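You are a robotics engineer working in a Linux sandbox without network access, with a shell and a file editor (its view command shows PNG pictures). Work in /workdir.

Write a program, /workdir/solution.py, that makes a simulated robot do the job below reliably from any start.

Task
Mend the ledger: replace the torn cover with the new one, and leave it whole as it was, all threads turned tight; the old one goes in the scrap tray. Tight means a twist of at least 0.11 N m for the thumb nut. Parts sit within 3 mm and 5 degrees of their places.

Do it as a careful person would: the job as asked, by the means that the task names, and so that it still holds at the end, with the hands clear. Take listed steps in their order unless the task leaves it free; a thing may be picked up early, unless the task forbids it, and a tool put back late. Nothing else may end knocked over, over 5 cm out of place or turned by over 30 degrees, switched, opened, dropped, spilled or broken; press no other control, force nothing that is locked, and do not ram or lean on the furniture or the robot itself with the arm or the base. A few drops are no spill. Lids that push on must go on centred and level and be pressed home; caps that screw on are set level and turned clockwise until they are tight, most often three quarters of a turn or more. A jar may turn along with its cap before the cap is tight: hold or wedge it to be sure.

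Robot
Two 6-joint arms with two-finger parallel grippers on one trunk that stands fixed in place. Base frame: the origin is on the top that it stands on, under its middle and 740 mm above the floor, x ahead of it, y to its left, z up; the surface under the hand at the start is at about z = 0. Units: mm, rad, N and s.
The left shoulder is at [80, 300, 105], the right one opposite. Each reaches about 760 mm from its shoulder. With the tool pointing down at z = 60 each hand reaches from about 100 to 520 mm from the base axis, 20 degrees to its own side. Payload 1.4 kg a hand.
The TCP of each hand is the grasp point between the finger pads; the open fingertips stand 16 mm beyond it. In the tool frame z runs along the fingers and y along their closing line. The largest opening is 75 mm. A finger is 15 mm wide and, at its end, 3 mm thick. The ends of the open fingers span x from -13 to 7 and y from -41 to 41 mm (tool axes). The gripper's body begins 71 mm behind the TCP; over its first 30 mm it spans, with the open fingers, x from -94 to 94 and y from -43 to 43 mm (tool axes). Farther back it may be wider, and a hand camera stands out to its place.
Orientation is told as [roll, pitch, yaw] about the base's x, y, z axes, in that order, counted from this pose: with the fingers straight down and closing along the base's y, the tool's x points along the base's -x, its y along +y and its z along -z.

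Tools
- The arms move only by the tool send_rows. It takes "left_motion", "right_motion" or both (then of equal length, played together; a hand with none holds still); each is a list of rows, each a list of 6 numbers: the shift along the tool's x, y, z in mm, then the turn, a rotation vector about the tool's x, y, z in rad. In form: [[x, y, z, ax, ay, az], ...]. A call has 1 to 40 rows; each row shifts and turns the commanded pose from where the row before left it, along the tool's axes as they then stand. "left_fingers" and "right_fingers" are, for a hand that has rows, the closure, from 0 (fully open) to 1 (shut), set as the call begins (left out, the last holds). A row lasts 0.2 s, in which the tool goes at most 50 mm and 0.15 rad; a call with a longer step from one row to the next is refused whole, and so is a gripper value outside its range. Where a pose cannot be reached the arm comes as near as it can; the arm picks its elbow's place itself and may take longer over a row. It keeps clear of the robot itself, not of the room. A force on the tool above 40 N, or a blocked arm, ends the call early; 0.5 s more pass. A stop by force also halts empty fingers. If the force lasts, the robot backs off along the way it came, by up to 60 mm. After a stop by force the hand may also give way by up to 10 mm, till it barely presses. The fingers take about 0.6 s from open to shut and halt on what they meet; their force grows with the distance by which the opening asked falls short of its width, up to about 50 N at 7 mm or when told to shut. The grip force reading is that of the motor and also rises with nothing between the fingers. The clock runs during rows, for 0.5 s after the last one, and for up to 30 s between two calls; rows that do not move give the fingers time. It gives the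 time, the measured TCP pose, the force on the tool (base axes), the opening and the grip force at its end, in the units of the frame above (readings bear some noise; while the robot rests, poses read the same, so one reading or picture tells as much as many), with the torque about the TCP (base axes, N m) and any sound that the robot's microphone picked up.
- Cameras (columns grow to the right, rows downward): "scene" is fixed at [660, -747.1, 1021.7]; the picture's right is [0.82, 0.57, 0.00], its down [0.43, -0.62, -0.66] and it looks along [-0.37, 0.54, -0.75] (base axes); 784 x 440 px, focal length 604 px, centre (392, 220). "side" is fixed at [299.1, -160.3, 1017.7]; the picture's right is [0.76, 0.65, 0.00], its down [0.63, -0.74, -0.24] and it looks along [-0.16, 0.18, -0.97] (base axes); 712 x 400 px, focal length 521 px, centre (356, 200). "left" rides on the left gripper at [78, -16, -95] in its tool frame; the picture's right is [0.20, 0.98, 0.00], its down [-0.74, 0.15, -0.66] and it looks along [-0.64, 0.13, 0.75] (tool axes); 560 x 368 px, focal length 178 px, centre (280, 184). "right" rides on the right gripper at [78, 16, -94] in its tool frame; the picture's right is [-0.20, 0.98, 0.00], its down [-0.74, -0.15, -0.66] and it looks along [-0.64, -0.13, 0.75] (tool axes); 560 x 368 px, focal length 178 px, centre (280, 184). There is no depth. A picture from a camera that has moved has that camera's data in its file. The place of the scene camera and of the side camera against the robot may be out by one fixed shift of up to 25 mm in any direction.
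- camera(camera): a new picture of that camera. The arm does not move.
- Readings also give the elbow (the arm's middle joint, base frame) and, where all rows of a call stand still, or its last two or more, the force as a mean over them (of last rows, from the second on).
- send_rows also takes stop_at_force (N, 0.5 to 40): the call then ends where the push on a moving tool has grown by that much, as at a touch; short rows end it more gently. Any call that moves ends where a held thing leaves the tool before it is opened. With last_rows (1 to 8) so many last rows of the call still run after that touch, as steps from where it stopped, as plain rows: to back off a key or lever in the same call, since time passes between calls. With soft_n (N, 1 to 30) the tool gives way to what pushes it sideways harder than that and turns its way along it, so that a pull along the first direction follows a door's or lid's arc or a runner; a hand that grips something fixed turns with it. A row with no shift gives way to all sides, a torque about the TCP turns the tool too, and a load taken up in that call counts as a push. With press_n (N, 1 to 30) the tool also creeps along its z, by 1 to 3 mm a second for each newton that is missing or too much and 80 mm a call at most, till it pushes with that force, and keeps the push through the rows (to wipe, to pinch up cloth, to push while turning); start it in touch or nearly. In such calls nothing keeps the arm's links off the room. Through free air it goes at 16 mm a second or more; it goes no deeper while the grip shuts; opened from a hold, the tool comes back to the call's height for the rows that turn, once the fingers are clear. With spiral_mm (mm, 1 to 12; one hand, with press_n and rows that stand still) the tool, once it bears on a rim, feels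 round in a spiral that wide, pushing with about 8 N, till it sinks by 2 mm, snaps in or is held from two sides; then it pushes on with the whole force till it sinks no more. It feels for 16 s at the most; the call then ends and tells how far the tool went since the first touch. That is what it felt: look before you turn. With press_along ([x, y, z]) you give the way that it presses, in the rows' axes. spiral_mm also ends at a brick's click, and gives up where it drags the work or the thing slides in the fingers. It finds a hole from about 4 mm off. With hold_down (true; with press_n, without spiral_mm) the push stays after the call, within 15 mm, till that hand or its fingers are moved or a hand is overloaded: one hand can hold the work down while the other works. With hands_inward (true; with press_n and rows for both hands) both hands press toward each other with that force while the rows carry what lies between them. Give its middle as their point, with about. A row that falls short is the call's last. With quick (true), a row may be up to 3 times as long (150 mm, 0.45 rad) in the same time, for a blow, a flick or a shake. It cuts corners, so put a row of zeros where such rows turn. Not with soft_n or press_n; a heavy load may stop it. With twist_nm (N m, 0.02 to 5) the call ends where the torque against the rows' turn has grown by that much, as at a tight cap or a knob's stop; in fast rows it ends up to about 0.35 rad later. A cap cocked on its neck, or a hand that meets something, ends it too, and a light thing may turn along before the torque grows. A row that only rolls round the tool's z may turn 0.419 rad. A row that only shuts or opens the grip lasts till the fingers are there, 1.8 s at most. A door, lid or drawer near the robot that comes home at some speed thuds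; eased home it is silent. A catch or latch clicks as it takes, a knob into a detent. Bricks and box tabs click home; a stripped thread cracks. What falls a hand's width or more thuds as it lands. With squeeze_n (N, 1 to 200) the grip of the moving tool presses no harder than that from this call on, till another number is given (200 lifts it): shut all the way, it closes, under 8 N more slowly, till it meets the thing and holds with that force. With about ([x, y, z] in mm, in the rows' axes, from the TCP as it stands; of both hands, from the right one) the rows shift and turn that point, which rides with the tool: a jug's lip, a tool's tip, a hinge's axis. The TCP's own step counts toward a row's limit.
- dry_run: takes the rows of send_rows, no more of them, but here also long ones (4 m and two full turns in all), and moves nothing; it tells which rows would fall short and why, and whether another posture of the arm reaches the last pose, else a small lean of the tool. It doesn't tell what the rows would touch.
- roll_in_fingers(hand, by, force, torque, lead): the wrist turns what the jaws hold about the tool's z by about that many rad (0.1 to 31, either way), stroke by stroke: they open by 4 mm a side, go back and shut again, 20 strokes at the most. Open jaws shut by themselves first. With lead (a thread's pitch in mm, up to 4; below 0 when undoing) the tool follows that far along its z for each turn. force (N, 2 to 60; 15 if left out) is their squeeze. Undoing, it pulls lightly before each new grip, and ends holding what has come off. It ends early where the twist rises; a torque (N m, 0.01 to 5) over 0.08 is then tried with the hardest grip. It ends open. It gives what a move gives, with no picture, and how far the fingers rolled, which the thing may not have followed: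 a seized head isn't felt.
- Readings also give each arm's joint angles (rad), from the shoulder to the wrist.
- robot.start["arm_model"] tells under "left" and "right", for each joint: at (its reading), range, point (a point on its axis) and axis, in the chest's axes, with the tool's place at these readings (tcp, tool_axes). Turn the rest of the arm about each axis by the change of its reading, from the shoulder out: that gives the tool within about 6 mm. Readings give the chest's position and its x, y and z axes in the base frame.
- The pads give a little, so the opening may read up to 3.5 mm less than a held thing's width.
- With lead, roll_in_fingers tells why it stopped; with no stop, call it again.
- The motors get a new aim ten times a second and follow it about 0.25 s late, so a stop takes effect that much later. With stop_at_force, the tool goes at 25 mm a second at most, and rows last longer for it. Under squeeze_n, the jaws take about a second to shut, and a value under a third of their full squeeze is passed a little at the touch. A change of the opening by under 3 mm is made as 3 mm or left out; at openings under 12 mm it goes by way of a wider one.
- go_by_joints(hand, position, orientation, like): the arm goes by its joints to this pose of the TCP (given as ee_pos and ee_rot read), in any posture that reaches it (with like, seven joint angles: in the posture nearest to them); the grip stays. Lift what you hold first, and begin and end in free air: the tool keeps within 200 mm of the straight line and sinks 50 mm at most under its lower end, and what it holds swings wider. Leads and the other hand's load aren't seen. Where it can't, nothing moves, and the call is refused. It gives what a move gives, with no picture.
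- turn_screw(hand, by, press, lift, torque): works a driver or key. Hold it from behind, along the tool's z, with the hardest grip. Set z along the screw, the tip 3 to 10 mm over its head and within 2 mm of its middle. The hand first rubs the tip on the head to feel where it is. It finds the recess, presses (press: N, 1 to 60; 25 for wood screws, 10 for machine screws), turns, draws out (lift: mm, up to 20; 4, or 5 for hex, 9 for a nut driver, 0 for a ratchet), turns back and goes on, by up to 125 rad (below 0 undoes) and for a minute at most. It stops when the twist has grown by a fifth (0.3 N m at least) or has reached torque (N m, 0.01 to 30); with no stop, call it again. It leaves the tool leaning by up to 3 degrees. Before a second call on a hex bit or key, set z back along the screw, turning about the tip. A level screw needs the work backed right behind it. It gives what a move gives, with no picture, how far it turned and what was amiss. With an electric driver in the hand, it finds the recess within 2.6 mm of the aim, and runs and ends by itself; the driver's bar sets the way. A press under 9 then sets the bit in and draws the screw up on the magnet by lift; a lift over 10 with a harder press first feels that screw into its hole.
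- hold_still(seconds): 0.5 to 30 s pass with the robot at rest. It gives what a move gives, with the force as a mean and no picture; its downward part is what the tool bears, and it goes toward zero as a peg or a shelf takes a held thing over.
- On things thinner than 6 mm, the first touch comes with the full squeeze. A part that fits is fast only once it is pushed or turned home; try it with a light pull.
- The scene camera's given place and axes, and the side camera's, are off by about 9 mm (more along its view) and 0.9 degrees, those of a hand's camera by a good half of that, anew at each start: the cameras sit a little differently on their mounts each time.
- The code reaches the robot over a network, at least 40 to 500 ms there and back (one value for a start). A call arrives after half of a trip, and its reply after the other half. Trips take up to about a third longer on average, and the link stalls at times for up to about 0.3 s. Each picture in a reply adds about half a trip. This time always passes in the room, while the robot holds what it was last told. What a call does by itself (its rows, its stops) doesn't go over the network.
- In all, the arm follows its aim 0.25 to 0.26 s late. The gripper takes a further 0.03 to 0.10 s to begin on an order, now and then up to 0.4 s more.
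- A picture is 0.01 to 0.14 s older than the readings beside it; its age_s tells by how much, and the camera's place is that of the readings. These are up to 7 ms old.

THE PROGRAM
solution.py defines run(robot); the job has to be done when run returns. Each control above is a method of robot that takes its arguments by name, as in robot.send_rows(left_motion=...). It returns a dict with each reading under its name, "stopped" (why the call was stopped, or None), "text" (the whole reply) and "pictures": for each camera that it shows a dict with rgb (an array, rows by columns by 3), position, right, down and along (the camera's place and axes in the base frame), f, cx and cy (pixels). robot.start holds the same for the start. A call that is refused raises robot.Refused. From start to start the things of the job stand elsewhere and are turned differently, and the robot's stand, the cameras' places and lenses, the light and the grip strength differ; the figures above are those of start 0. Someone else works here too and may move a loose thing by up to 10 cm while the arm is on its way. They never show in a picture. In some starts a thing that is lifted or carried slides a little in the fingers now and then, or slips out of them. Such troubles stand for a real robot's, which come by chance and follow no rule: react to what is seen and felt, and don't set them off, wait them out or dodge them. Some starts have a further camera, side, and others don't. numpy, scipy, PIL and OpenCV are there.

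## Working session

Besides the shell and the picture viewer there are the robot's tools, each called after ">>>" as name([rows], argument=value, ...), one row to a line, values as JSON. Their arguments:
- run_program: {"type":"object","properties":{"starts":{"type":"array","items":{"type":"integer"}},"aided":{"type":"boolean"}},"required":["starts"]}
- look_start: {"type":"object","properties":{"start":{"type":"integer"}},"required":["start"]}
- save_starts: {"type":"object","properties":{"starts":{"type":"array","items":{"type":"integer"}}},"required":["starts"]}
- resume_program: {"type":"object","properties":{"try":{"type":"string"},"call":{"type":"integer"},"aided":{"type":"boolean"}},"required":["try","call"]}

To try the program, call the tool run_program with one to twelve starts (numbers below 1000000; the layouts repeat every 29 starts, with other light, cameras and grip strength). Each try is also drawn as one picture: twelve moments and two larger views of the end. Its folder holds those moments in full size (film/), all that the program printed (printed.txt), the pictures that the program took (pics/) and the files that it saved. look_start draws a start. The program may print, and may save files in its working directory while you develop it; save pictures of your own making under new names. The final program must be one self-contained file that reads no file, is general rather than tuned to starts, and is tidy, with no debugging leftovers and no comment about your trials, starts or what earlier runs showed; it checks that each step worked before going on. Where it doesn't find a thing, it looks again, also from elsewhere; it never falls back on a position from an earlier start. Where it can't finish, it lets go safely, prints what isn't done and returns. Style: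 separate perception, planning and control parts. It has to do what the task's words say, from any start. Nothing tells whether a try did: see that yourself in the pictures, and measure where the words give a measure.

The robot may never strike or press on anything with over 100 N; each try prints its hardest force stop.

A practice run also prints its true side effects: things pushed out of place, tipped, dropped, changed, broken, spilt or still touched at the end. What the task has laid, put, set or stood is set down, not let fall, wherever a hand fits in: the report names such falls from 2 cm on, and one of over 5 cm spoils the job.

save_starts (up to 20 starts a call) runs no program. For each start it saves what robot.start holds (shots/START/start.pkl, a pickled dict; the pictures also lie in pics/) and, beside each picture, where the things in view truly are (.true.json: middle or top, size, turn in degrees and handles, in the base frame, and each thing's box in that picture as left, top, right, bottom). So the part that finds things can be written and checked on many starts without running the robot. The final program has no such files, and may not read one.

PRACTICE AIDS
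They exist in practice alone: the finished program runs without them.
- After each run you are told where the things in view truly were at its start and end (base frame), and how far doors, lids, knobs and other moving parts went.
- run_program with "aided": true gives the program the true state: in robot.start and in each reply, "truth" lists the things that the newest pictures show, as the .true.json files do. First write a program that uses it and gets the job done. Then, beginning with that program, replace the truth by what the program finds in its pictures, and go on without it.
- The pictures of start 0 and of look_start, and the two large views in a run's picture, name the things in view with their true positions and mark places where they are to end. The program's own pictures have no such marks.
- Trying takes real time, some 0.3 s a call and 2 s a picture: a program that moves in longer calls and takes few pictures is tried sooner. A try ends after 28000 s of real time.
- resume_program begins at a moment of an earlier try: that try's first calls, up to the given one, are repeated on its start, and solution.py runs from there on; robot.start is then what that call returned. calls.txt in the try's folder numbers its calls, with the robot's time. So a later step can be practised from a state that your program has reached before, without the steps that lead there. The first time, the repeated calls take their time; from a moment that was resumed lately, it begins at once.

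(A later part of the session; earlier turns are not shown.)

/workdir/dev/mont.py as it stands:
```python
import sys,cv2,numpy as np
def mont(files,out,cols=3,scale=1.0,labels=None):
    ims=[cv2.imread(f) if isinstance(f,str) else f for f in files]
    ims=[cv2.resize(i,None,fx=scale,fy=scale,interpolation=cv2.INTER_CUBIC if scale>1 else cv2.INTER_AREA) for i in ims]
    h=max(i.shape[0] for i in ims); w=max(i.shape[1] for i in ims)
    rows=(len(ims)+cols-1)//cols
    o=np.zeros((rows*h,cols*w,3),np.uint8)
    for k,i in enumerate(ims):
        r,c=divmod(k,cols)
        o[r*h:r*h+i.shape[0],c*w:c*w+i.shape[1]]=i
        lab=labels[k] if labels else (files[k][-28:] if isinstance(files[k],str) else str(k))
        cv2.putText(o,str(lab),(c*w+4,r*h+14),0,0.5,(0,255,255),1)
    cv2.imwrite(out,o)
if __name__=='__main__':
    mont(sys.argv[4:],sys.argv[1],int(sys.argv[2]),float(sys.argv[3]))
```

```bash
cd /workdir; ls; ls src dev; wc -l src/* dev/*.py; cat src/a_geometry.py src/b_kinematics.py
```

```text
__pycache__
dev
pics
runs
shots
solution.py
src
start0
view
dev:
armfit.py
base0.py
e1.py
e2.py
e3.py
e4.py
e5.py
e6.py
fing.py
fing2.py
fing3.py
fing4.py
fit0.py
fitall.py
fitall.txt
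fits.pkl
fits2.pkl
fric.py
geom.py
layouts.py
lib.py
mk.sh
mont.py
obs.pkl
ov.py
p010.pkl
shape.py
t1.py
t2.py
t3.py
t3b.py
t3c.py
t4.py
tex.py
x0.py

src:
a_geometry.py
b_kinematics.py
c_things.py
d_edges.py
f_calibration.py
   96 src/a_geometry.py
   87 src/b_kinematics.py
  116 src/c_things.py
  188 src/d_edges.py
  118 src/f_calibration.py
   49 dev/armfit.py
   61 dev/base0.py
   24 dev/e1.py
   28 dev/e2.py
   23 dev/e3.py
   18 dev/e4.py
   23 dev/e5.py
   27 dev/e6.py
   21 dev/fing.py
   24 dev/fing2.py
   38 dev/fing3.py
   26 dev/fing4.py
  104 dev/fit0.py
   26 dev/fitall.py
   28 dev/fric.py
   37 dev/geom.py
    9 dev/layouts.py
   45 dev/lib.py
   15 dev/mont.py
   31 dev/ov.py
   30 dev/shape.py
   25 dev/t1.py
   20 dev/t2.py
   24 dev/t3.py
   31 dev/t3b.py
   31 dev/t3c.py
   19 dev/t4.py
   37 dev/tex.py
  125 dev/x0.py
 1604 total
import itertools
from dataclasses import dataclass
from functools import cached_property

import cv2
import numpy as np
from scipy import ndimage
from scipy.optimize import least_squares
from scipy.spatial.transform import Rotation


# =====================================================================================
# Geometry. Poses are 4 x 4 matrices, lengths are in mm, angles in rad.
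# =====================================================================================

POINT_DOWN = np.diag([-1.0, 1.0, -1.0, 1.0])


def rotation(vector):
    return cv2.Rodrigues(np.asarray(vector, float))[0]


def rotation_vector(matrix):
    return Rotation.from_matrix(matrix[:3, :3]).as_rotvec()


def make_pose(position=(0, 0, 0), turn=(0, 0, 0)):
    pose = np.eye(4)
    pose[:3, :3] = rotation(turn)
    pose[:3, 3] = position
    return pose


def shift(x=0.0, y=0.0, z=0.0):
    return make_pose((x, y, z))


def flat_pose(x, y, z, yaw):
    return make_pose((x, y, z), (0, 0, yaw))


def down_pose(position, yaw):
    """A tool pose with the fingers straight down; at yaw 0 they close along the base's y."""
    return make_pose(position, (0, 0, yaw)) @ POINT_DOWN


def inverse(pose):
    out = np.eye(4)
    out[:3, :3] = pose[:3, :3].T
    out[:3, 3] = -pose[:3, :3].T @ pose[:3, 3]
    return out


def apply(pose, points):
    return np.asarray(points, float) @ pose[:3, :3].T + pose[:3, 3]


def twist_of(pose):
    """The six numbers (shift, rotation vector) that make_pose turns into this pose."""
    return np.r_[pose[:3, 3], rotation_vector(pose)]


def yaw_of(pose):
    return float(np.arctan2(pose[1, 0], pose[0, 0]))


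def tool_yaw(pose):
    return float(np.arctan2(-pose[1, 0], -pose[0, 0]))


def tilt_of(pose):
    return float(np.arccos(min(1.0, abs(pose[2, 2]))))


def wrap(angle):
    return (angle + np.pi) % (2 * np.pi) - np.pi


def heading(angle):
    return np.array([np.cos(angle), np.sin(angle), 0.0])


def blend(first, second, share):
    """The pose that lies this share of the way from the first to the second."""
    step = twist_of(inverse(first) @ second) * share
    return first @ make_pose(step[:3], step[3:])




def adjoint(pose):
    """Carries a small twist from the pose's own axes into those that the pose is given in."""
    out = np.zeros((6, 6))
    out[:3, :3] = out[3:, 3:] = pose[:3, :3]
    out[:3, 3:] = np.cross(pose[:3, 3], pose[:3, :3].T).T
    return out


# =====================================================================================
# Kinematics
# =====================================================================================

class Chain:
    """The six joints of one arm as the robot describes them."""

    JOINTS = [0, 1, 3, 4, 5, 6]

    def __init__(self, start, side):
        model = start["arm_model"][side]
        chest = np.array(start["chest position"], float)
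        self.zero = np.array(model["at"])[self.JOINTS]
        self.limits = np.array(model["range"])[self.JOINTS]
        self.points = np.array(model["point"])[self.JOINTS] + chest
        axes = np.array(model["axis"])[self.JOINTS]
        self.axes = axes / np.linalg.norm(axes, axis=1, keepdims=True)
        turn = Rotation.from_matrix(np.array(model["tool_axes"]).T).as_rotvec()
        self.tool = make_pose(np.array(model["tcp"]) + chest, turn)
        self.foot = self.points[0] * [1, 1, 0]

    def links(self, angles):
        """The tool's pose, each joint's axis and a point on each axis."""
        turn, offset = np.eye(3), np.zeros(3)
        axes, points = np.empty((6, 3)), np.empty((6, 3))
        for i, change in enumerate(angles - self.zero):
            axes[i] = turn @ self.axes[i]
            points[i] = turn @ self.points[i] + offset
            turn = turn @ rotation(self.axes[i] * change)
            offset = points[i] - turn @ self.points[i]
        pose = np.eye(4)
        pose[:3, :3], pose[:3, 3] = turn, offset
        return pose @ self.tool, axes, points

    def forward(self, angles):
        return self.links(angles)[0]

    def first_guess(self, pose):
        """Joint angles that turn the arm, in its starting posture, toward this pose."""
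        foot_to_wrist = apply(pose, WRIST_IN_TOOL) - self.foot
        now = apply(self.tool, WRIST_IN_TOOL) - self.foot
        swing = wrap(np.arctan2(foot_to_wrist[1], foot_to_wrist[0]) - np.arctan2(now[1], now[0]))
        roll = wrap(tool_yaw(pose) - tool_yaw(self.tool) - swing)
        guess = self.zero.copy()
        guess[0] += swing * self.axes[0, 2]
        guess[5] = wrap(guess[5] + roll * np.sign(self.axes[5, 2]))
        return guess

    def solve(self, pose, guess=None):
        """Joint angles for a tool pose, or None. The joints' limits are not looked at."""
        angles = self.first_guess(pose) if guess is None else np.array(guess, float)
        for _ in range(20):
            now, axes, points = self.links(angles)
            turn = cv2.Rodrigues(pose[:3, :3] @ now[:3, :3].T)[0].ravel()
            error = np.r_[(pose[:3, 3] - now[:3, 3]) / 300, turn]
            if np.abs(error).max() < 3e-5:
                return angles
            jacobian = np.r_[np.cross(axes, now[:3, 3] - points).T / 300, axes.T]
            step = np.linalg.solve(jacobian.T @ jacobian + 1e-5 * np.eye(6), jacobian.T @ error)
            angles += step * min(1.0, 0.5 / np.abs(step).max())
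        return None

    def margin(self, angles):
        """How far the joint nearest to a limit is from it."""
        return float(min((angles - self.limits[:, 0]).min(), (self.limits[:, 1] - angles).min()))

    def weight_torques(self, angles):
        """Roughly what the arm's own weight asks of each joint, in N m."""
        pose, axes, points = self.links(angles)
        masses = ((1.2, (points[1] + points[2]) / 2, 2), (1.0, (points[2] + points[3]) / 2, 3),
                  (0.5, points[3 + 1], 4), (0.4, points[5], 5), (0.7, apply(pose, (-44, 0, -110)), 6))
        torques = np.zeros(6)
        for mass, centre, carriers in masses:
            lever = (centre - points[:carriers]) / 1000
            torques[:carriers] += 9.81 * mass * (axes[:carriers, 1] * lever[:, 0]
                                                 - axes[:carriers, 0] * lever[:, 1])
        return torques


WRIST_IN_TOOL = np.array([-44.0, 0.0, -165.0])


def read_pose(reply, side):
    turn = Rotation.from_euler("xyz", reply[side + "_ee_rot"]).as_rotvec()
    return make_pose(reply[side + "_ee_pos"], turn) @ POINT_DOWN
```

```bash
cd /workdir; cat src/c_things.py src/d_edges.py
```

```text
# =====================================================================================
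# What the things look like. Each has its origin under its middle. A cover and the ledger
# have x toward the spine.
# =====================================================================================

BOOK_HALF = np.array([82.5, 112.5])     # the ledger's and the covers'
BOARD_HEIGHT = 3.0
BAR_EDGE, BAR_HEIGHT = 56.0, 12.0       # the stiff bar along a cover's spine
BAR_MIDDLE = (BAR_EDGE + BOOK_HALF[0]) / 2
POSTS = np.array([[69.3, 70.0, 0.0], [69.3, -70.0, 0.0]])
PAGES_HEIGHT, POST_HEIGHT = 27.0, 46.0
NUT_RADIUS, NUT_HEIGHT = 12.0, 13.0
THREAD_PITCH = 1.0
TRAY_HALF, TRAY_HEIGHT, TRAY_FLOOR = np.array([102.5, 132.5]), 28.0, 4.0
FINGER_REACH = 16.0                     # from the TCP to the fingertips
FULL_OPENING = 75.0

GREEN, BLUE, SLATE = np.array([[85, 110, 80], [60, 85, 140], [70, 75, 105]], float)
BROWN, UMBER, BRASS = np.array([[125, 85, 58], [105, 72, 60], [215, 170, 80]], float)
PAPER, GREY, RED = np.array([[215, 205, 180], [150, 148, 145], [190, 110, 100]], float)


def box_corners(low, high):
    return np.array(list(itertools.product(*zip(low, high))), float)


def cover_outline(torn, nuts=(), holes=()):
    """A cover; nuts and holes tell at which of the two posts it shows the one or the other."""
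    face, bar = (BROWN, UMBER) if torn else (BLUE, SLATE)
    (x, y), z, top = BOOK_HALF, BOARD_HEIGHT, BAR_HEIGHT
    outline = Outline()
    fore, back, side = -74.0, 47.5, 103.2
    border = dict(contrast=BRASS - face, ridge=True)
    outline.line((fore, -18 if torn else 3 - side, z), (fore, side - 3, z), (1, 0, 0), **border)
    outline.line((back, 3 - side, z), (back, side - 3, z), (-1, 0, 0), **border)
    outline.line((fore + 3, side, z), (back - 3, side, z), (0, -1, 0), **border)
    outline.line((-6 if torn else fore + 3, -side, z), (back - 3, -side, z), (0, 1, 0), **border)
    for way, label_end in ((1, -55.25), (-1, 28.75)):
        outline.line((-53, 9.4 * way, z), (27, 9.4 * way, z), (0, -way, 0), PAPER - face)
        outline.line((label_end, -7, z), (label_end, 7, z), (way, 0, 0), PAPER - face, step=4)
        far_side = dict(inward=(0, -way, 0), facing=(0, -way, 0))
        outline.line((2 - x, y * way, z), (BAR_EDGE - 2, y * way, z), contrast=face - GREEN, **far_side)
        outline.line((BAR_EDGE + 3, y * way, top), (x - 3, y * way, top), contrast=bar - GREEN,
                     **far_side)
    outline.line((-x, 2 - y, z), (-x, y - 2, z), (1, 0, 0), face - GREEN, facing=(1, 0, 0))
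    outline.line((x, 2 - y, top), (x, y - 2, top), (-1, 0, 0), bar - GREEN, facing=(-1, 0, 0))
    outline.line((BAR_EDGE, 2 - y, top), (BAR_EDGE, y - 2, top), (1, 0, 0), bar, facing=(-1, 0, 0))
    outline.blocks.append(((BAR_EDGE, -y, 0), (x, y, top)))
    for post in nuts:
        outline.ring(POSTS[post] + (0, 0, top + NUT_HEIGHT - 0.8), NUT_RADIUS, BRASS - bar)
        outline.blocks.append((POSTS[post] + (-11, -11, top), POSTS[post] + (11, 11, top + 12)))
    for post in holes:
        outline.ring(POSTS[post] + (0, 0, top), 3.6, -bar, count=10)
    return outline


def ledger_outline(g=(-80.5, 80.5, 110.5, -55.0, 45.0, 27.0, 2.8)):
    """The ledger without its front cover: the top page, its two margin lines and the posts."""
    fore, back, side, first_rule, second_rule, z, radius = g
    outline = Outline()
    for way, x in ((1, fore), (-1, back)):
        outline.line((x, -108, z), (x, 108, z), (way, 0, 0), PAPER - GREEN)
        outline.line((-78, side * way, z), (78, side * way, z), (0, -way, 0), PAPER - GREEN)
    for x in (first_rule, second_rule):
        outline.line((x, -95, z), (x, 75, z), (1, 0, 0), RED - PAPER, step=10, ridge=True)
    for post in POSTS:
        outline.flanks(post + (0, 0, z + 2), 15, radius, BRASS * 0.8 - PAPER, count=5)
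    return outline


def nut_outline(g=(12.1, 12.2, 11.8)):
    radius, z, flank = g
    outline = Outline()
    outline.ring((0, 0, z), radius, BRASS - GREEN, count=24)
    outline.flanks((0, 0, 3), 8, flank, BRASS * 0.6 - GREEN * 0.8, count=2)
    return outline


def tray_outline(g=(102.5, 132.5, 28.0)):
    x, y, z = g
    outline = Outline()
    for way in (1, -1):
        outline.line((x * way, -120, z), (x * way, 120, z), (-way, 0, 0), GREY - GREEN, step=10)
        outline.line((-90, y * way, z), (90, y * way, z), (0, -way, 0), GREY - GREEN, step=10)
    return outline


def fingers_outline(side):
    """The open fingers as the hand's own camera sees them, in the tool's axes."""
    z = np.array([11.55, 3.55, -4.45, -12.45, -24.45, -38.45])
    front = np.array([5.9, 6.1, 6.4, 6.9, 8.0, 8.7])
    nearer = ([-12.1, -19.15, -23.45, -27.6, -33.9, -41.5], [41.15, 42.45, 43.7, 44.75, 48.6, 53.85])
    farther = ([-10.7, -17.75, -23.55, -29.15, -37.7, -47.8], [40.95, 42.2, 43.3, 44.2, 47.75, 52.75])
    dark = dict(contrast=(-1, -1, -1), facing=(1, 0, -1))
    outline = Outline()
    for way, (rear, outer) in zip((-1, 1) if side == "left" else (1, -1), (nearer, farther)):
        inner_edge = np.c_[rear, np.full(6, 38.5 * way), z]
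        outer_edge = np.c_[front, np.multiply(outer, way), z]
        for edge, inward in ((inner_edge, (1, way, 0)), (outer_edge, (-1, -way, 0))):
            for start, end in zip(edge, edge[1:]):
                outline.line(start, end, inward, step=np.linalg.norm(end - start) / 3, **dark)
        outline.add((6.85, 39.3 * way, 13.55), (0, 1.5, 0), (0, 0, -1), **dark)
    return outline


def hand_bodies(opening):
    """Convex bodies that cover the fingers and the gripper, in the tool's axes."""
    sections = (((8, 16), (-13, 16), 3.5), ((8, -12), (-31, -12), 7.5), ((11, -40), (-50, -40), 18),
                ((15, -68), (-66, -68), 33))
    bodies = [box_corners((-94, -47, -120), (24, 47, -62))]
    for way, pair in itertools.product((1, -1), zip(sections, sections[1:])):
        bodies.append(np.array([(x, way * (opening / 2 + y), z) for front, rear, thick in pair
                                for (x, z), y in ((front, 0), (front, thick), (rear, 0))]))
    return bodies


# =====================================================================================
# Perception, first part: fitting the outline of a thing to a picture
# =====================================================================================

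class Picture:
    """A picture, its lens, its camera's pose and a mask of what is known to be in the way."""

    def __init__(self, data):
        self.rgb = np.asarray(data["rgb"], np.float32)
        self.focal = data["f"]
        self.centre = np.array([data["cx"], data["cy"]]) - 0.5
        axes = np.array([data["right"], data["down"], data["along"]]).T
        self.pose = make_pose(data["position"], Rotation.from_matrix(axes).as_rotvec())
        self.hidden = np.zeros(self.rgb.shape[:2], np.uint8)

    def project(self, points):
        """Pixels of points that are given in the camera's axes."""
        return self.focal * points[..., :2] / np.maximum(points[..., 2:], 1e-3) + self.centre

    def sample(self, pixels):
        pixels = pixels.astype(np.float32)
        return cv2.remap(self.rgb, pixels[..., 0], pixels[..., 1], cv2.INTER_CUBIC,
                         borderMode=cv2.BORDER_REPLICATE)

    def shows(self, points):
        """Which of these points, in the camera's axes, lie in the open part of the picture."""
        pixels = self.project(points)
        size = np.array(self.hidden.shape[::-1])
        inside = (points[..., 2] > 20) & ((pixels > 3) & (pixels < size - 4)).all(-1)
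        cells = np.clip(pixels, 0, size - 1).astype(int)
        return inside & (self.hidden[cells[..., 1], cells[..., 0]] == 0)

    def hide(self, points, grow=2):
        """Masks the convex body round these points, which are given in the camera's axes."""
        points = points[points[:, 2] > 10]
        if len(points) >= 3:
            hull = cv2.convexHull(np.clip(self.project(points), -4000, 4000).astype(np.int32))
            cv2.fillConvexPoly(self.hidden, hull, 1)
            cv2.polylines(self.hidden, [hull], True, 1, 2 * grow + 1)


@dataclass
class Edges:
    """Short pieces of edge in a thing's own axes."""
    points: np.ndarray
    along: np.ndarray       # each piece from end to end
    inward: np.ndarray      # toward the side that has the stated contrast
    contrast: np.ndarray    # the colour of that side less the other's
    ridge: np.ndarray       # thin lines rather than steps
    facing: np.ndarray      # a piece is seen only from this side
    radius: np.ndarray      # not 0: the flank of an upright cylinder round the point

    def __getitem__(self, which):
        return Edges(*(values[which] for values in vars(self).values()))


class Outline:
    """The edges of a thing, and the solid blocks of it that may hide some of them."""

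    def __init__(self):
        self.pieces, self.blocks = [], []

    def add(self, point, along, inward, contrast, ridge=False, facing=(0, 0, 1), radius=0.0):
        contrast = np.asarray(contrast, float)
        self.pieces.append((point, along, inward, contrast / np.linalg.norm(contrast), ridge,
                            facing, radius))

    def line(self, start, end, inward, contrast, step=7.0, **kind):
        start, end = np.array(start, float), np.array(end, float)
        count = max(1, round(np.linalg.norm(end - start) / step))
        for k in range(count):
            self.add(start + (end - start) * (k + 0.5) / count, (end - start) / count, inward,
                     contrast, **kind)

    def ring(self, centre, radius, contrast, count=16, **kind):
        for angle in np.arange(count) * 2 * np.pi / count:
            self.add(centre + radius * heading(angle), heading(angle + np.pi / 2) * radius * 0.2,
                     -heading(angle), contrast, **kind)

    def flanks(self, foot, height, radius, contrast, count=4):
        for side, k in itertools.product((-1, 1), range(count)):
            self.add(np.add(foot, (0, 0, height * (k + 0.5) / count)), (0, 0, height / count),
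                     (0, 0, 0), contrast, radius=side * radius)

    @cached_property
    def edges(self):
        return Edges(*(np.array(values, float) for values in zip(*self.pieces)))

    def seen_from(self, picture, pose):
        """The edges that show when the thing has this pose in the camera's axes."""
        eye = inverse(pose)[:3, 3]
        edges = self.edges[np.arange(len(self.pieces))]
        across = np.cross((0, 0, 1), eye - edges.points)
        across /= np.linalg.norm(across, axis=1, keepdims=True) + 1e-9
        edges.points += across * edges.radius[:, None]
        edges.inward -= across * np.sign(edges.radius)[:, None]
        sight = eye - edges.points + 1e-9
        keep = (sight * edges.facing).sum(1) > 0.02 * np.linalg.norm(sight, axis=1)
        for low, high in self.blocks:
            first = (np.array(low) + 0.3 - edges.points) / sight
            second = (np.array(high) - 0.3 - edges.points) / sight
            enter, leave = np.minimum(first, second).max(1), np.maximum(first, second).min(1)
            keep &= (leave <= enter) | (enter <= 0)
        return edges[keep & picture.shows(apply(pose, edges.points))]


@dataclass
class Fit:
    pose: np.ndarray        # of the thing in the camera's axes, held toward the guess
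    free_pose: np.ndarray   # the same by the picture alone
    weight: np.ndarray      # the picture's information on a twist in the thing's axes
    matched: int
    share: float            # of the edges in view, those that were found

    def good(self, matched=40, share=0.7):
        return self.matched >= matched and self.share >= share


def edge_candidates(picture, edges, pose, reach):
    """Across each edge: its normal in the picture, and the three best places with their strengths."""
    def pixels(points):
        return picture.project(apply(pose, points))

    middle = pixels(edges.points)
    along = pixels(edges.points + edges.along / 2) - pixels(edges.points - edges.along / 2)
    normals = along[:, ::-1] * [1, -1]
    normals /= np.linalg.norm(normals, axis=1, keepdims=True) + 1e-9
    inward = pixels(edges.points + edges.inward * 0.1) - middle
    normals *= np.where((inward * normals).sum(1) < 0, -1, 1)[:, None]

    offsets = np.arange(-reach - 4, reach + 4.01, 0.5)
    grid = (middle[:, None, None] + offsets[None, :, None, None] * normals[:, None, None]
            + np.linspace(-0.4, 0.4, 5)[None, None, :, None] * along[:, None, None])
    colours = picture.sample(grid.reshape(len(middle), -1, 2)).reshape(*grid.shape[:3], 3).mean(2)
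    signal = np.einsum("nlc,nc->nl", colours, edges.contrast)
    response = np.where(edges.ridge[:, None] > 0,
                        -8 * ndimage.gaussian_filter1d(signal, 2.0, axis=1, order=2),
                        4 * ndimage.gaussian_filter1d(signal, 1.5, axis=1, order=1))
    response /= ndimage.uniform_filter1d(colours.mean(2), 13, axis=1) + 25

    inner = response[:, 8:-8]
    peaks = np.where((inner > response[:, 7:-9]) & (inner >= response[:, 9:-7]) & (inner > 0.04),
                     inner, 0)
    best = np.argsort(-peaks, axis=1)[:, :3]
    strength = np.take_along_axis(peaks, best, 1)
    before, at, after = (np.take_along_axis(response, best + 8 + k, 1) for k in (-1, 0, 1))
    fine = 0.25 * (before - after) / np.minimum(before - 2 * at + after, -1e-9) * (strength > 0)
    return normals, (middle * normals).sum(1)[:, None] + offsets[best + 8] + fine, strength


def edge_slopes(picture, points, normals, pose):
    """How each edge moves across itself with a twist in the thing's axes."""
    seen = apply(pose, points)
    depth = np.maximum(seen[:, 2:], 1.0)
    slope = np.c_[normals / depth, -(normals * seen[:, :2]).sum(1, keepdims=True) / depth ** 2]
    slope = picture.focal * slope @ pose[:3, :3]
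    return np.c_[slope, np.cross(points, slope)]


FIT_STAGES = ((30, (14, 9, 6, 4, 3)), (10, (4, 3, 2)), (4, (1.5, 1.0, 0.7)), (3, (0.7, 0.6, 0.6)))


def fit_outline(outline, picture, guess, spread, first_stage=0):
    """Draws the outline onto the picture's edges, with ever less tolerance for a miss.

    The guess is in the camera's axes; spread tells how far it may be off, as a twist.
    """
    pose, prior = guess.copy(), np.diag(np.asarray(spread, float) ** -2)
    for reach, tolerances in FIT_STAGES[first_stage:]:
        edges = outline.seen_from(picture, pose)
        if len(edges.points) < 4:
            return Fit(guess, guess, np.zeros((6, 6)), 0, 0.0)
        normals, places, strength = edge_candidates(picture, edges, pose, reach)
        for tolerance in np.repeat(tolerances, 3):
            now = (picture.project(apply(pose, edges.points)) * normals).sum(1)
            misses = places - now[:, None]
            belief = np.minimum(strength, 0.3) * np.exp(-0.5 * (misses / tolerance) ** 2)
            belief /= belief.sum(1, keepdims=True) + 0.03
            slopes = edge_slopes(picture, edges.points, normals, pose)
            weight = (slopes.T * belief.sum(1)) @ slopes / tolerance ** 2
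            pull = slopes.T @ (belief * misses).sum(1) / tolerance ** 2
            step = np.linalg.solve(weight + prior, pull - prior @ twist_of(inverse(guess) @ pose))
            last, pose = pose, pose @ make_pose(step[:3], step[3:])
    free = np.linalg.solve(weight + np.diag([1e-3] * 3 + [50.0] * 3), pull)
    found = belief.sum(1) > 0.4
    return Fit(pose, last @ make_pose(free[:3], free[3:]), weight, int(found.sum()), found.mean())
```

```bash
cd /workdir; cat src/f_calibration.py dev/lib.py dev/shape.py dev/t4.py dev/mk.sh
```

```text
# =====================================================================================
# Perception, third part: learning from the pictures where the hands truly are
# =====================================================================================

class Calibration:
    """Fits each arm's joint offsets, sag, camera mount and footing to all sightings so far.

    A sighting is of the hand's own fingers or of a landmark: a thing that lies flat at a known
    height and has not moved since it was first seen.
    """

    SAG = np.radians([0.0, 0.1, 0.25, 0.85, 0.85, 0.0])     # a joint's usual give per N m
    SPREAD = np.r_[[0.035] * 6, np.radians([1e-3, 0.15, 0.15, 0.3, 0.3, 1e-3]),
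                   (2.8, 2.8, 6.0), [0.005] * 3, (14.0, 4.0, 2.0), (0.005, 0.012, 1e-4)]
    COUNT = len(SPREAD)
    PLAY = 0.0012                                           # what no fit explains, a joint

    def __init__(self, start, chains):
        self.chains = chains
        self.values = {side: np.zeros(self.COUNT) for side in chains}
        self.mounts = {}
        for side in chains:
            mount = inverse(read_pose(start, side)) @ Picture(start["pictures"][side]).pose
            mount[:3, 3] = (77.8, -16.15 if side == "left" else 16.15, -94.9)
            self.mounts[side] = mount
        self.landmarks, self.sightings = [], []
        self.covariance = {side: np.diag(self.SPREAD ** 2) for side in chains}

    def bend(self, side, angles):
        """True less read joint angles."""
        values = self.values[side]
        return values[:6] + (self.SAG + values[6:12]) * self.chains[side].weight_torques(angles)

    def footing(self, side):
        """From the arm's own frame to the true one."""
        foot, values = self.chains[side].foot, self.values[side]
        return make_pose(foot + values[18:21], values[21:24]) @ make_pose(-foot)

    def tool(self, side, angles):
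        return self.footing(side) @ self.chains[side].forward(angles + self.bend(side, angles))

    def angles(self, side, tool, guess=None):
        """The joint angles that are read when the tool truly has this pose, or None."""
        angles = self.chains[side].solve(inverse(self.footing(side)) @ tool, guess)
        return None if angles is None else angles - self.bend(side, angles)

    def mount(self, side):
        values = self.values[side]
        return self.mounts[side] @ make_pose(values[12:15], values[15:18])

    def slopes(self, side, angles, pose):
        """How a thing seen at this pose shifts, in its own axes, with each of an arm's values."""
        chain = self.chains[side]
        tool, axes, points = chain.links(angles + self.bend(side, angles))
        to_thing = inverse(pose) @ self.footing(side)
        joints = adjoint(to_thing) @ np.r_[np.cross(points, axes).T, axes.T]
        return np.c_[joints, joints * chain.weight_torques(angles),
                     adjoint(to_thing @ tool @ self.mount(side)),
                     adjoint(to_thing @ make_pose(chain.foot))]

    def doubt(self, side, angles, pose):
        """How far a thing seen at this pose may truly be off, as a twist in its axes."""
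        slopes = self.slopes(side, angles, pose)
        variance = np.diag(slopes @ self.covariance[side] @ slopes.T)
        return np.sqrt(variance + (slopes[:, :6] ** 2).sum(1) * self.PLAY ** 2)

    def new_landmark(self, pose):
        self.landmarks.append(pose.copy())
        return len(self.landmarks) - 1

    def add(self, side, angles, fit, landmark=None):
        noise = 0.3 * np.linalg.inv(fit.weight + np.diag([1e-3] * 3 + [50.0] * 3))
        noise += np.diag([0.15 ** 2] * 3 + [0.001 ** 2] * 3)
        if landmark is not None:
            joints = self.slopes(side, angles, self.landmarks[landmark])[:, :6]
            noise += joints @ joints.T * self.PLAY ** 2
        whiten = np.linalg.inv(np.linalg.cholesky(noise))
        self.sightings.append((side, angles, fit.free_pose, whiten, landmark))
        for _ in range(4 if len(self.sightings) < 16 else 2):
            self.improve()

    def improve(self):
        """One Gauss-Newton step, in which sightings that disagree with the rest count less."""
        columns = {side: slice(self.COUNT * k, self.COUNT * (k + 1))
                   for k, side in enumerate(self.chains)}
        size = 2 * self.COUNT + 3 * len(self.landmarks)
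        weight, pull = np.eye(size) * 1e-6, np.zeros(size)
        for side, own in columns.items():
            weight[own, own] = np.diag(self.SPREAD ** -2)
            pull[own] = -self.values[side] / self.SPREAD ** 2
        misses, slopes = zip(*(self.linearise(sighting, columns, size) for sighting in self.sightings))
        misses, slopes = np.array(misses), np.array(slopes)
        trust = np.ones(len(misses))
        for _ in range(4):
            total = weight + np.einsum("k,kij,kil->jl", trust, slopes, slopes, optimize=True)
            step = np.linalg.solve(total, pull - np.einsum("k,kij,ki->j", trust, slopes, misses))
            trust = 1 / (1 + ((misses + slopes @ step) ** 2).sum(1) / 25)
        covariance = np.linalg.inv(total)
        for side, own in columns.items():
            self.values[side] += step[own]
            self.covariance[side] = covariance[own, own]
        for k, (x, y, yaw) in enumerate(step[2 * self.COUNT:].reshape(-1, 3)):
            self.landmarks[k] = self.landmarks[k] @ flat_pose(x, y, 0, yaw)

    def linearise(self, sighting, columns, size):
        side, angles, seen, whiten, landmark = sighting
        slopes = np.zeros((6, size))
        if landmark is None:
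            miss = twist_of(self.mount(side) @ seen)
            slopes[:, columns[side]][:, 12:18] = adjoint(self.mount(side))
        else:
            pose = self.landmarks[landmark]
            miss = twist_of(inverse(pose) @ self.tool(side, angles) @ self.mount(side) @ seen)
            slopes[:, columns[side]] = self.slopes(side, angles, pose)
            slopes[[0, 1, 5], 2 * self.COUNT + 3 * landmark + np.arange(3)] = -1
        return whiten @ miss, whiten @ slopes
import sys,pickle,glob,json,time
sys.path.insert(0,'/workdir/dev')
for f in sorted(glob.glob('/workdir/src/*.py')): exec(compile(open(f).read(),f,'exec'))
from mont import mont
np.set_printoptions(suppress=True,precision=2,linewidth=200)
def rp(reply,side):
    pose=np.eye(4);pose[:3,:3]=Rotation.from_euler('xyz',reply[side+'_ee_rot']).as_matrix();pose[:3,3]=reply[side+'_ee_pos'];return pose@POINT_DOWN
def misses(o,pic,X):
    e=o.seen_from(pic,X);n,pl,s=edge_candidates(pic,e,X,3);m=pl-(pic.project(apply(X,e.points))*n).sum(1)[:,None]
    b=np.minimum(s,.3)*np.exp(-.5*(m/.7)**2);b/=b.sum(1,keepdims=True)+.03
    return e,n,(b*m).sum(1)/(b.sum(1)+1e-9),b.sum(1)
def draw(o,pic,X,S=2,gamma=.8,crop=None):
    im=cv2.resize((255*(np.clip(pic.rgb,0,255)/255)**gamma).astype(np.uint8)[:,:,::-1].copy(),None,fx=S,fy=S,interpolation=cv2.INTER_CUBIC)
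    if len(o.seen_from(pic,X).points):
        e,n,m,w=misses(o,pic,X)
        for p,w in zip(pic.project(apply(X,e.points)),w): cv2.circle(im,tuple(int(v) for v in((p+.5)*S-.5)*8),10,(0,255,0) if w>.4 else (0,0,255),-1,cv2.LINE_AA,3)
    cs,_=cv2.findContours(cv2.resize(pic.hidden,None,fx=S,fy=S,interpolation=0),1,1);cv2.drawContours(im,cs,-1,(255,0,255),1)
    if crop: im=im[int(crop[1]*S):int(crop[3]*S),int(crop[0]*S):int(crop[2]*S)]
    return im
def true_pose(t): return flat_pose(t['centre'][0],t['centre'][1],t['foot_top_z'][0],np.radians(t['yaw']))
def load(run): return pickle.load(open(glob.glob(f'/workdir/runs/{run}*/log.pkl')[0],'rb'))
def angles_of(chain,r,h): return chain.solve(read_pose(r,h),np.array(r[h+'_joint angles'])[Chain.JOINTS])
def start_cal(st):
    ch={h:Chain(st,h) for h in('left','right')};cal=Calibration(st,ch)
    for h in ch:
        f=fit_outline(fingers_outline(h),Picture(st['pictures'][h]),inverse(cal.mount(h)),[4.5,2.7,4.5]+[.005]*3);cal.add(h,None,f)
    return ch,cal
def hand_pic(cal,d,last,h):
    p=Picture(d);q=angles_of(cal.chains[h],last,h);p.pose=cal.tool(h,q)@cal.mount(h)
    for b in hand_bodies(last[h+'_gripper_width']): p.hide(apply(inverse(cal.mount(h)),b))
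    return p,q
BACKLASH=np.radians([.12,.03,0.001,0.001,.045,.05])
def walk(L):
    """Yields (index, hand, picture data, last reading, angles less slack, reply) for hand pictures."""
    ch={h:Chain(L[0][2],h) for h in('left','right')};sl={h:np.zeros(6) for h in ch};q={}
    for i,(name,k,r) in enumerate(L):
        if 'left_ee_pos' in r:
            last=r
            for h in ch:
                n=angles_of(ch[h],r,h);sl[h]=np.clip(sl[h]+n-q.get(h,n),-BACKLASH,BACKLASH);q[h]=n
        if name=='camera' and k['camera'] in ch: h=k['camera'];yield i,h,r['pictures'][h],last,q[h]-sl[h],r
def hand_pic(cal,d,last,h,q):
    p=Picture(d);p.pose=cal.tool(h,q)@cal.mount(h)
    for b in hand_bodies(last[h+'_gripper_width']): p.hide(apply(inverse(cal.mount(h)),b))
    return p
from lib import *
def tune(D,model,g,gs,rounds=6,first=0,refit=3,verbose=True,wide=2):
    """D: dicts with pics=[(picture,arg)], X0, spread; joint fit of shape g (prior sigma gs) and poses."""
    g0=g.copy()
    for d in D: d.setdefault('X',d['X0'])
    for it in range(rounds):
        A=np.diag(gs**-2.);b=(g0-g)/gs**2;cache={};R=[];Q=[]
        for d in D:
            Pi=np.diag(np.array(d['spread'],float)**-2);Hp=Pi.copy();C=np.zeros((6,len(g)))
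            if it<refit: p,key=d['pics'][0];d['X']=fit_outline(model(g,*key),p,d['X0'],d['spread'],first).pose
            X=d['X'];bp=-Pi@twist_of(inverse(d['X0'])@X)
            for p,key in d['pics']:
                if key not in cache: cache[key]=[model(g,*key)]+[model(g+.01*e,*key) for e in np.eye(len(g))]
                os=cache[key];o=os[0]
                if len(o.seen_from(p,X).points)<8: continue
                e,n,m,w=misses(o,p,X)
                if it<wide:
                    n,pl,s=edge_candidates(p,e,X,5);mm=pl-(p.project(apply(X,e.points))*n).sum(1)[:,None];bb=np.minimum(s,.3)*np.exp(-.5*(mm/2.5)**2);bb/=bb.sum(1,keepdims=True)+.03;w=bb.sum(1);m=(bb*mm).sum(1)/(w+1e-9)
                d['q']=(w>.4).mean();Q.append(d['q'])
                if it>=wide and d['q']<.6: continue
                full=o.edges;eye=inverse(X)[:3,3];ac=np.cross((0,0,1),eye-full.points);ac/=np.linalg.norm(ac,axis=1,keepdims=True)+1e-9
                P0=full.points+ac*full.radius[:,None];idx=[int(np.argmin(np.abs(P0-P).sum(1))) for P in e.points]
                Js=edge_slopes(p,e.points,n,X)
                Jg=np.array([(Js[:,:3]*((oo.edges.points+ac*oo.edges.radius[:,None]-P0)[idx]/.01)).sum(1) for oo in os[1:]]).T
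                W=w/.4**2;Hp+=(Js.T*W)@Js;bp+=Js.T@(W*m);C+=(Js.T*W)@Jg;A+=(Jg.T*W)@Jg;b+=Jg.T@(W*m);R.append((w*m*m).sum()/w.sum())
            A-=C.T@np.linalg.solve(Hp,C);b-=C.T@np.linalg.solve(Hp,bp);d['back']=(Hp,bp,C)
        dg=np.linalg.solve(A,b);g=g+dg
        for d in D: Hp,bp,C=d.pop('back');s=np.linalg.solve(Hp,bp-C@dg);d['X']=d['X']@make_pose(s[:3],s[3:])
        if verbose or it==rounds-1: print(it,'rms',np.sqrt(np.mean(R)).round(3),'share',np.mean(Q).round(2),np.min(Q).round(2),len(R))
    return g,np.sqrt(np.diag(np.linalg.inv(A)))
from lib import *
from shape import tune
L=load('010');st=L[0][2];ch,cal=start_cal(st);mark=None;P={}
for i,h,d,last,q,r in walk(L):
    p=hand_pic(cal,d,last,h,q);P[i]=(p,q,r,last)
    if i>50: continue
    O=true_pose([t for t in r['truth'] if t['name']=='torn cover'][0]);o=cover_outline(True,(0,1))
    if mark is not None: O=cal.landmarks[mark]
    dd=cal.doubt(h,q,O);f=max([fit_outline(o,p,inverse(p.pose)@O@shift(x,y),dd*2+np.r_[4,4,0,0,0,.02]) for x,y in([(0,0)] if mark is not None else itertools.product((0,-15,15),repeat=2))],key=lambda f:f.matched*f.share)
    if mark is None: mark=cal.new_landmark(O)
    if f.good(): cal.add(h,q,f,mark)
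O=cal.landmarks[mark];W=O@inverse(true_pose([t for t in r['truth'] if t['name']=='post-bound ledger'][0])@shift(z=27));print(O[:3,3],list(P))
for i in P: P[i][0].pose=cal.tool('left',P[i][1])@cal.mount('left')
pickle.dump(({i:(p.__dict__,r['truth']) for i,(p,q,r,l) in P.items()},O,W),open('p010.pkl','wb'))
ids=list(P)[-8:];Ol=O@shift(z=-27)
ims=[draw(ledger_outline(),P[i][0],inverse(P[i][0].pose)@Ol,2,1.5,(100,0,420,240)) for i in ids[2:6]]
T=W@true_pose([t for t in r['truth'] if t['name']=='scrap tray'][0])
ims+=[draw(tray_outline(),P[i][0],inverse(P[i][0].pose)@T,640/560,1) for i in(list(P)[2],list(P)[7])] if 0 else []
mont(ims,'/workdir/view/m.png',2)
#!/bin/bash
cd /workdir; (cat src/a_geometry.py src/b_kinematics.py; tail -n +2 dev/fit0.py; cat dev/x0.py "$@") > solution.py; python3 -m py_compile solution.py
```

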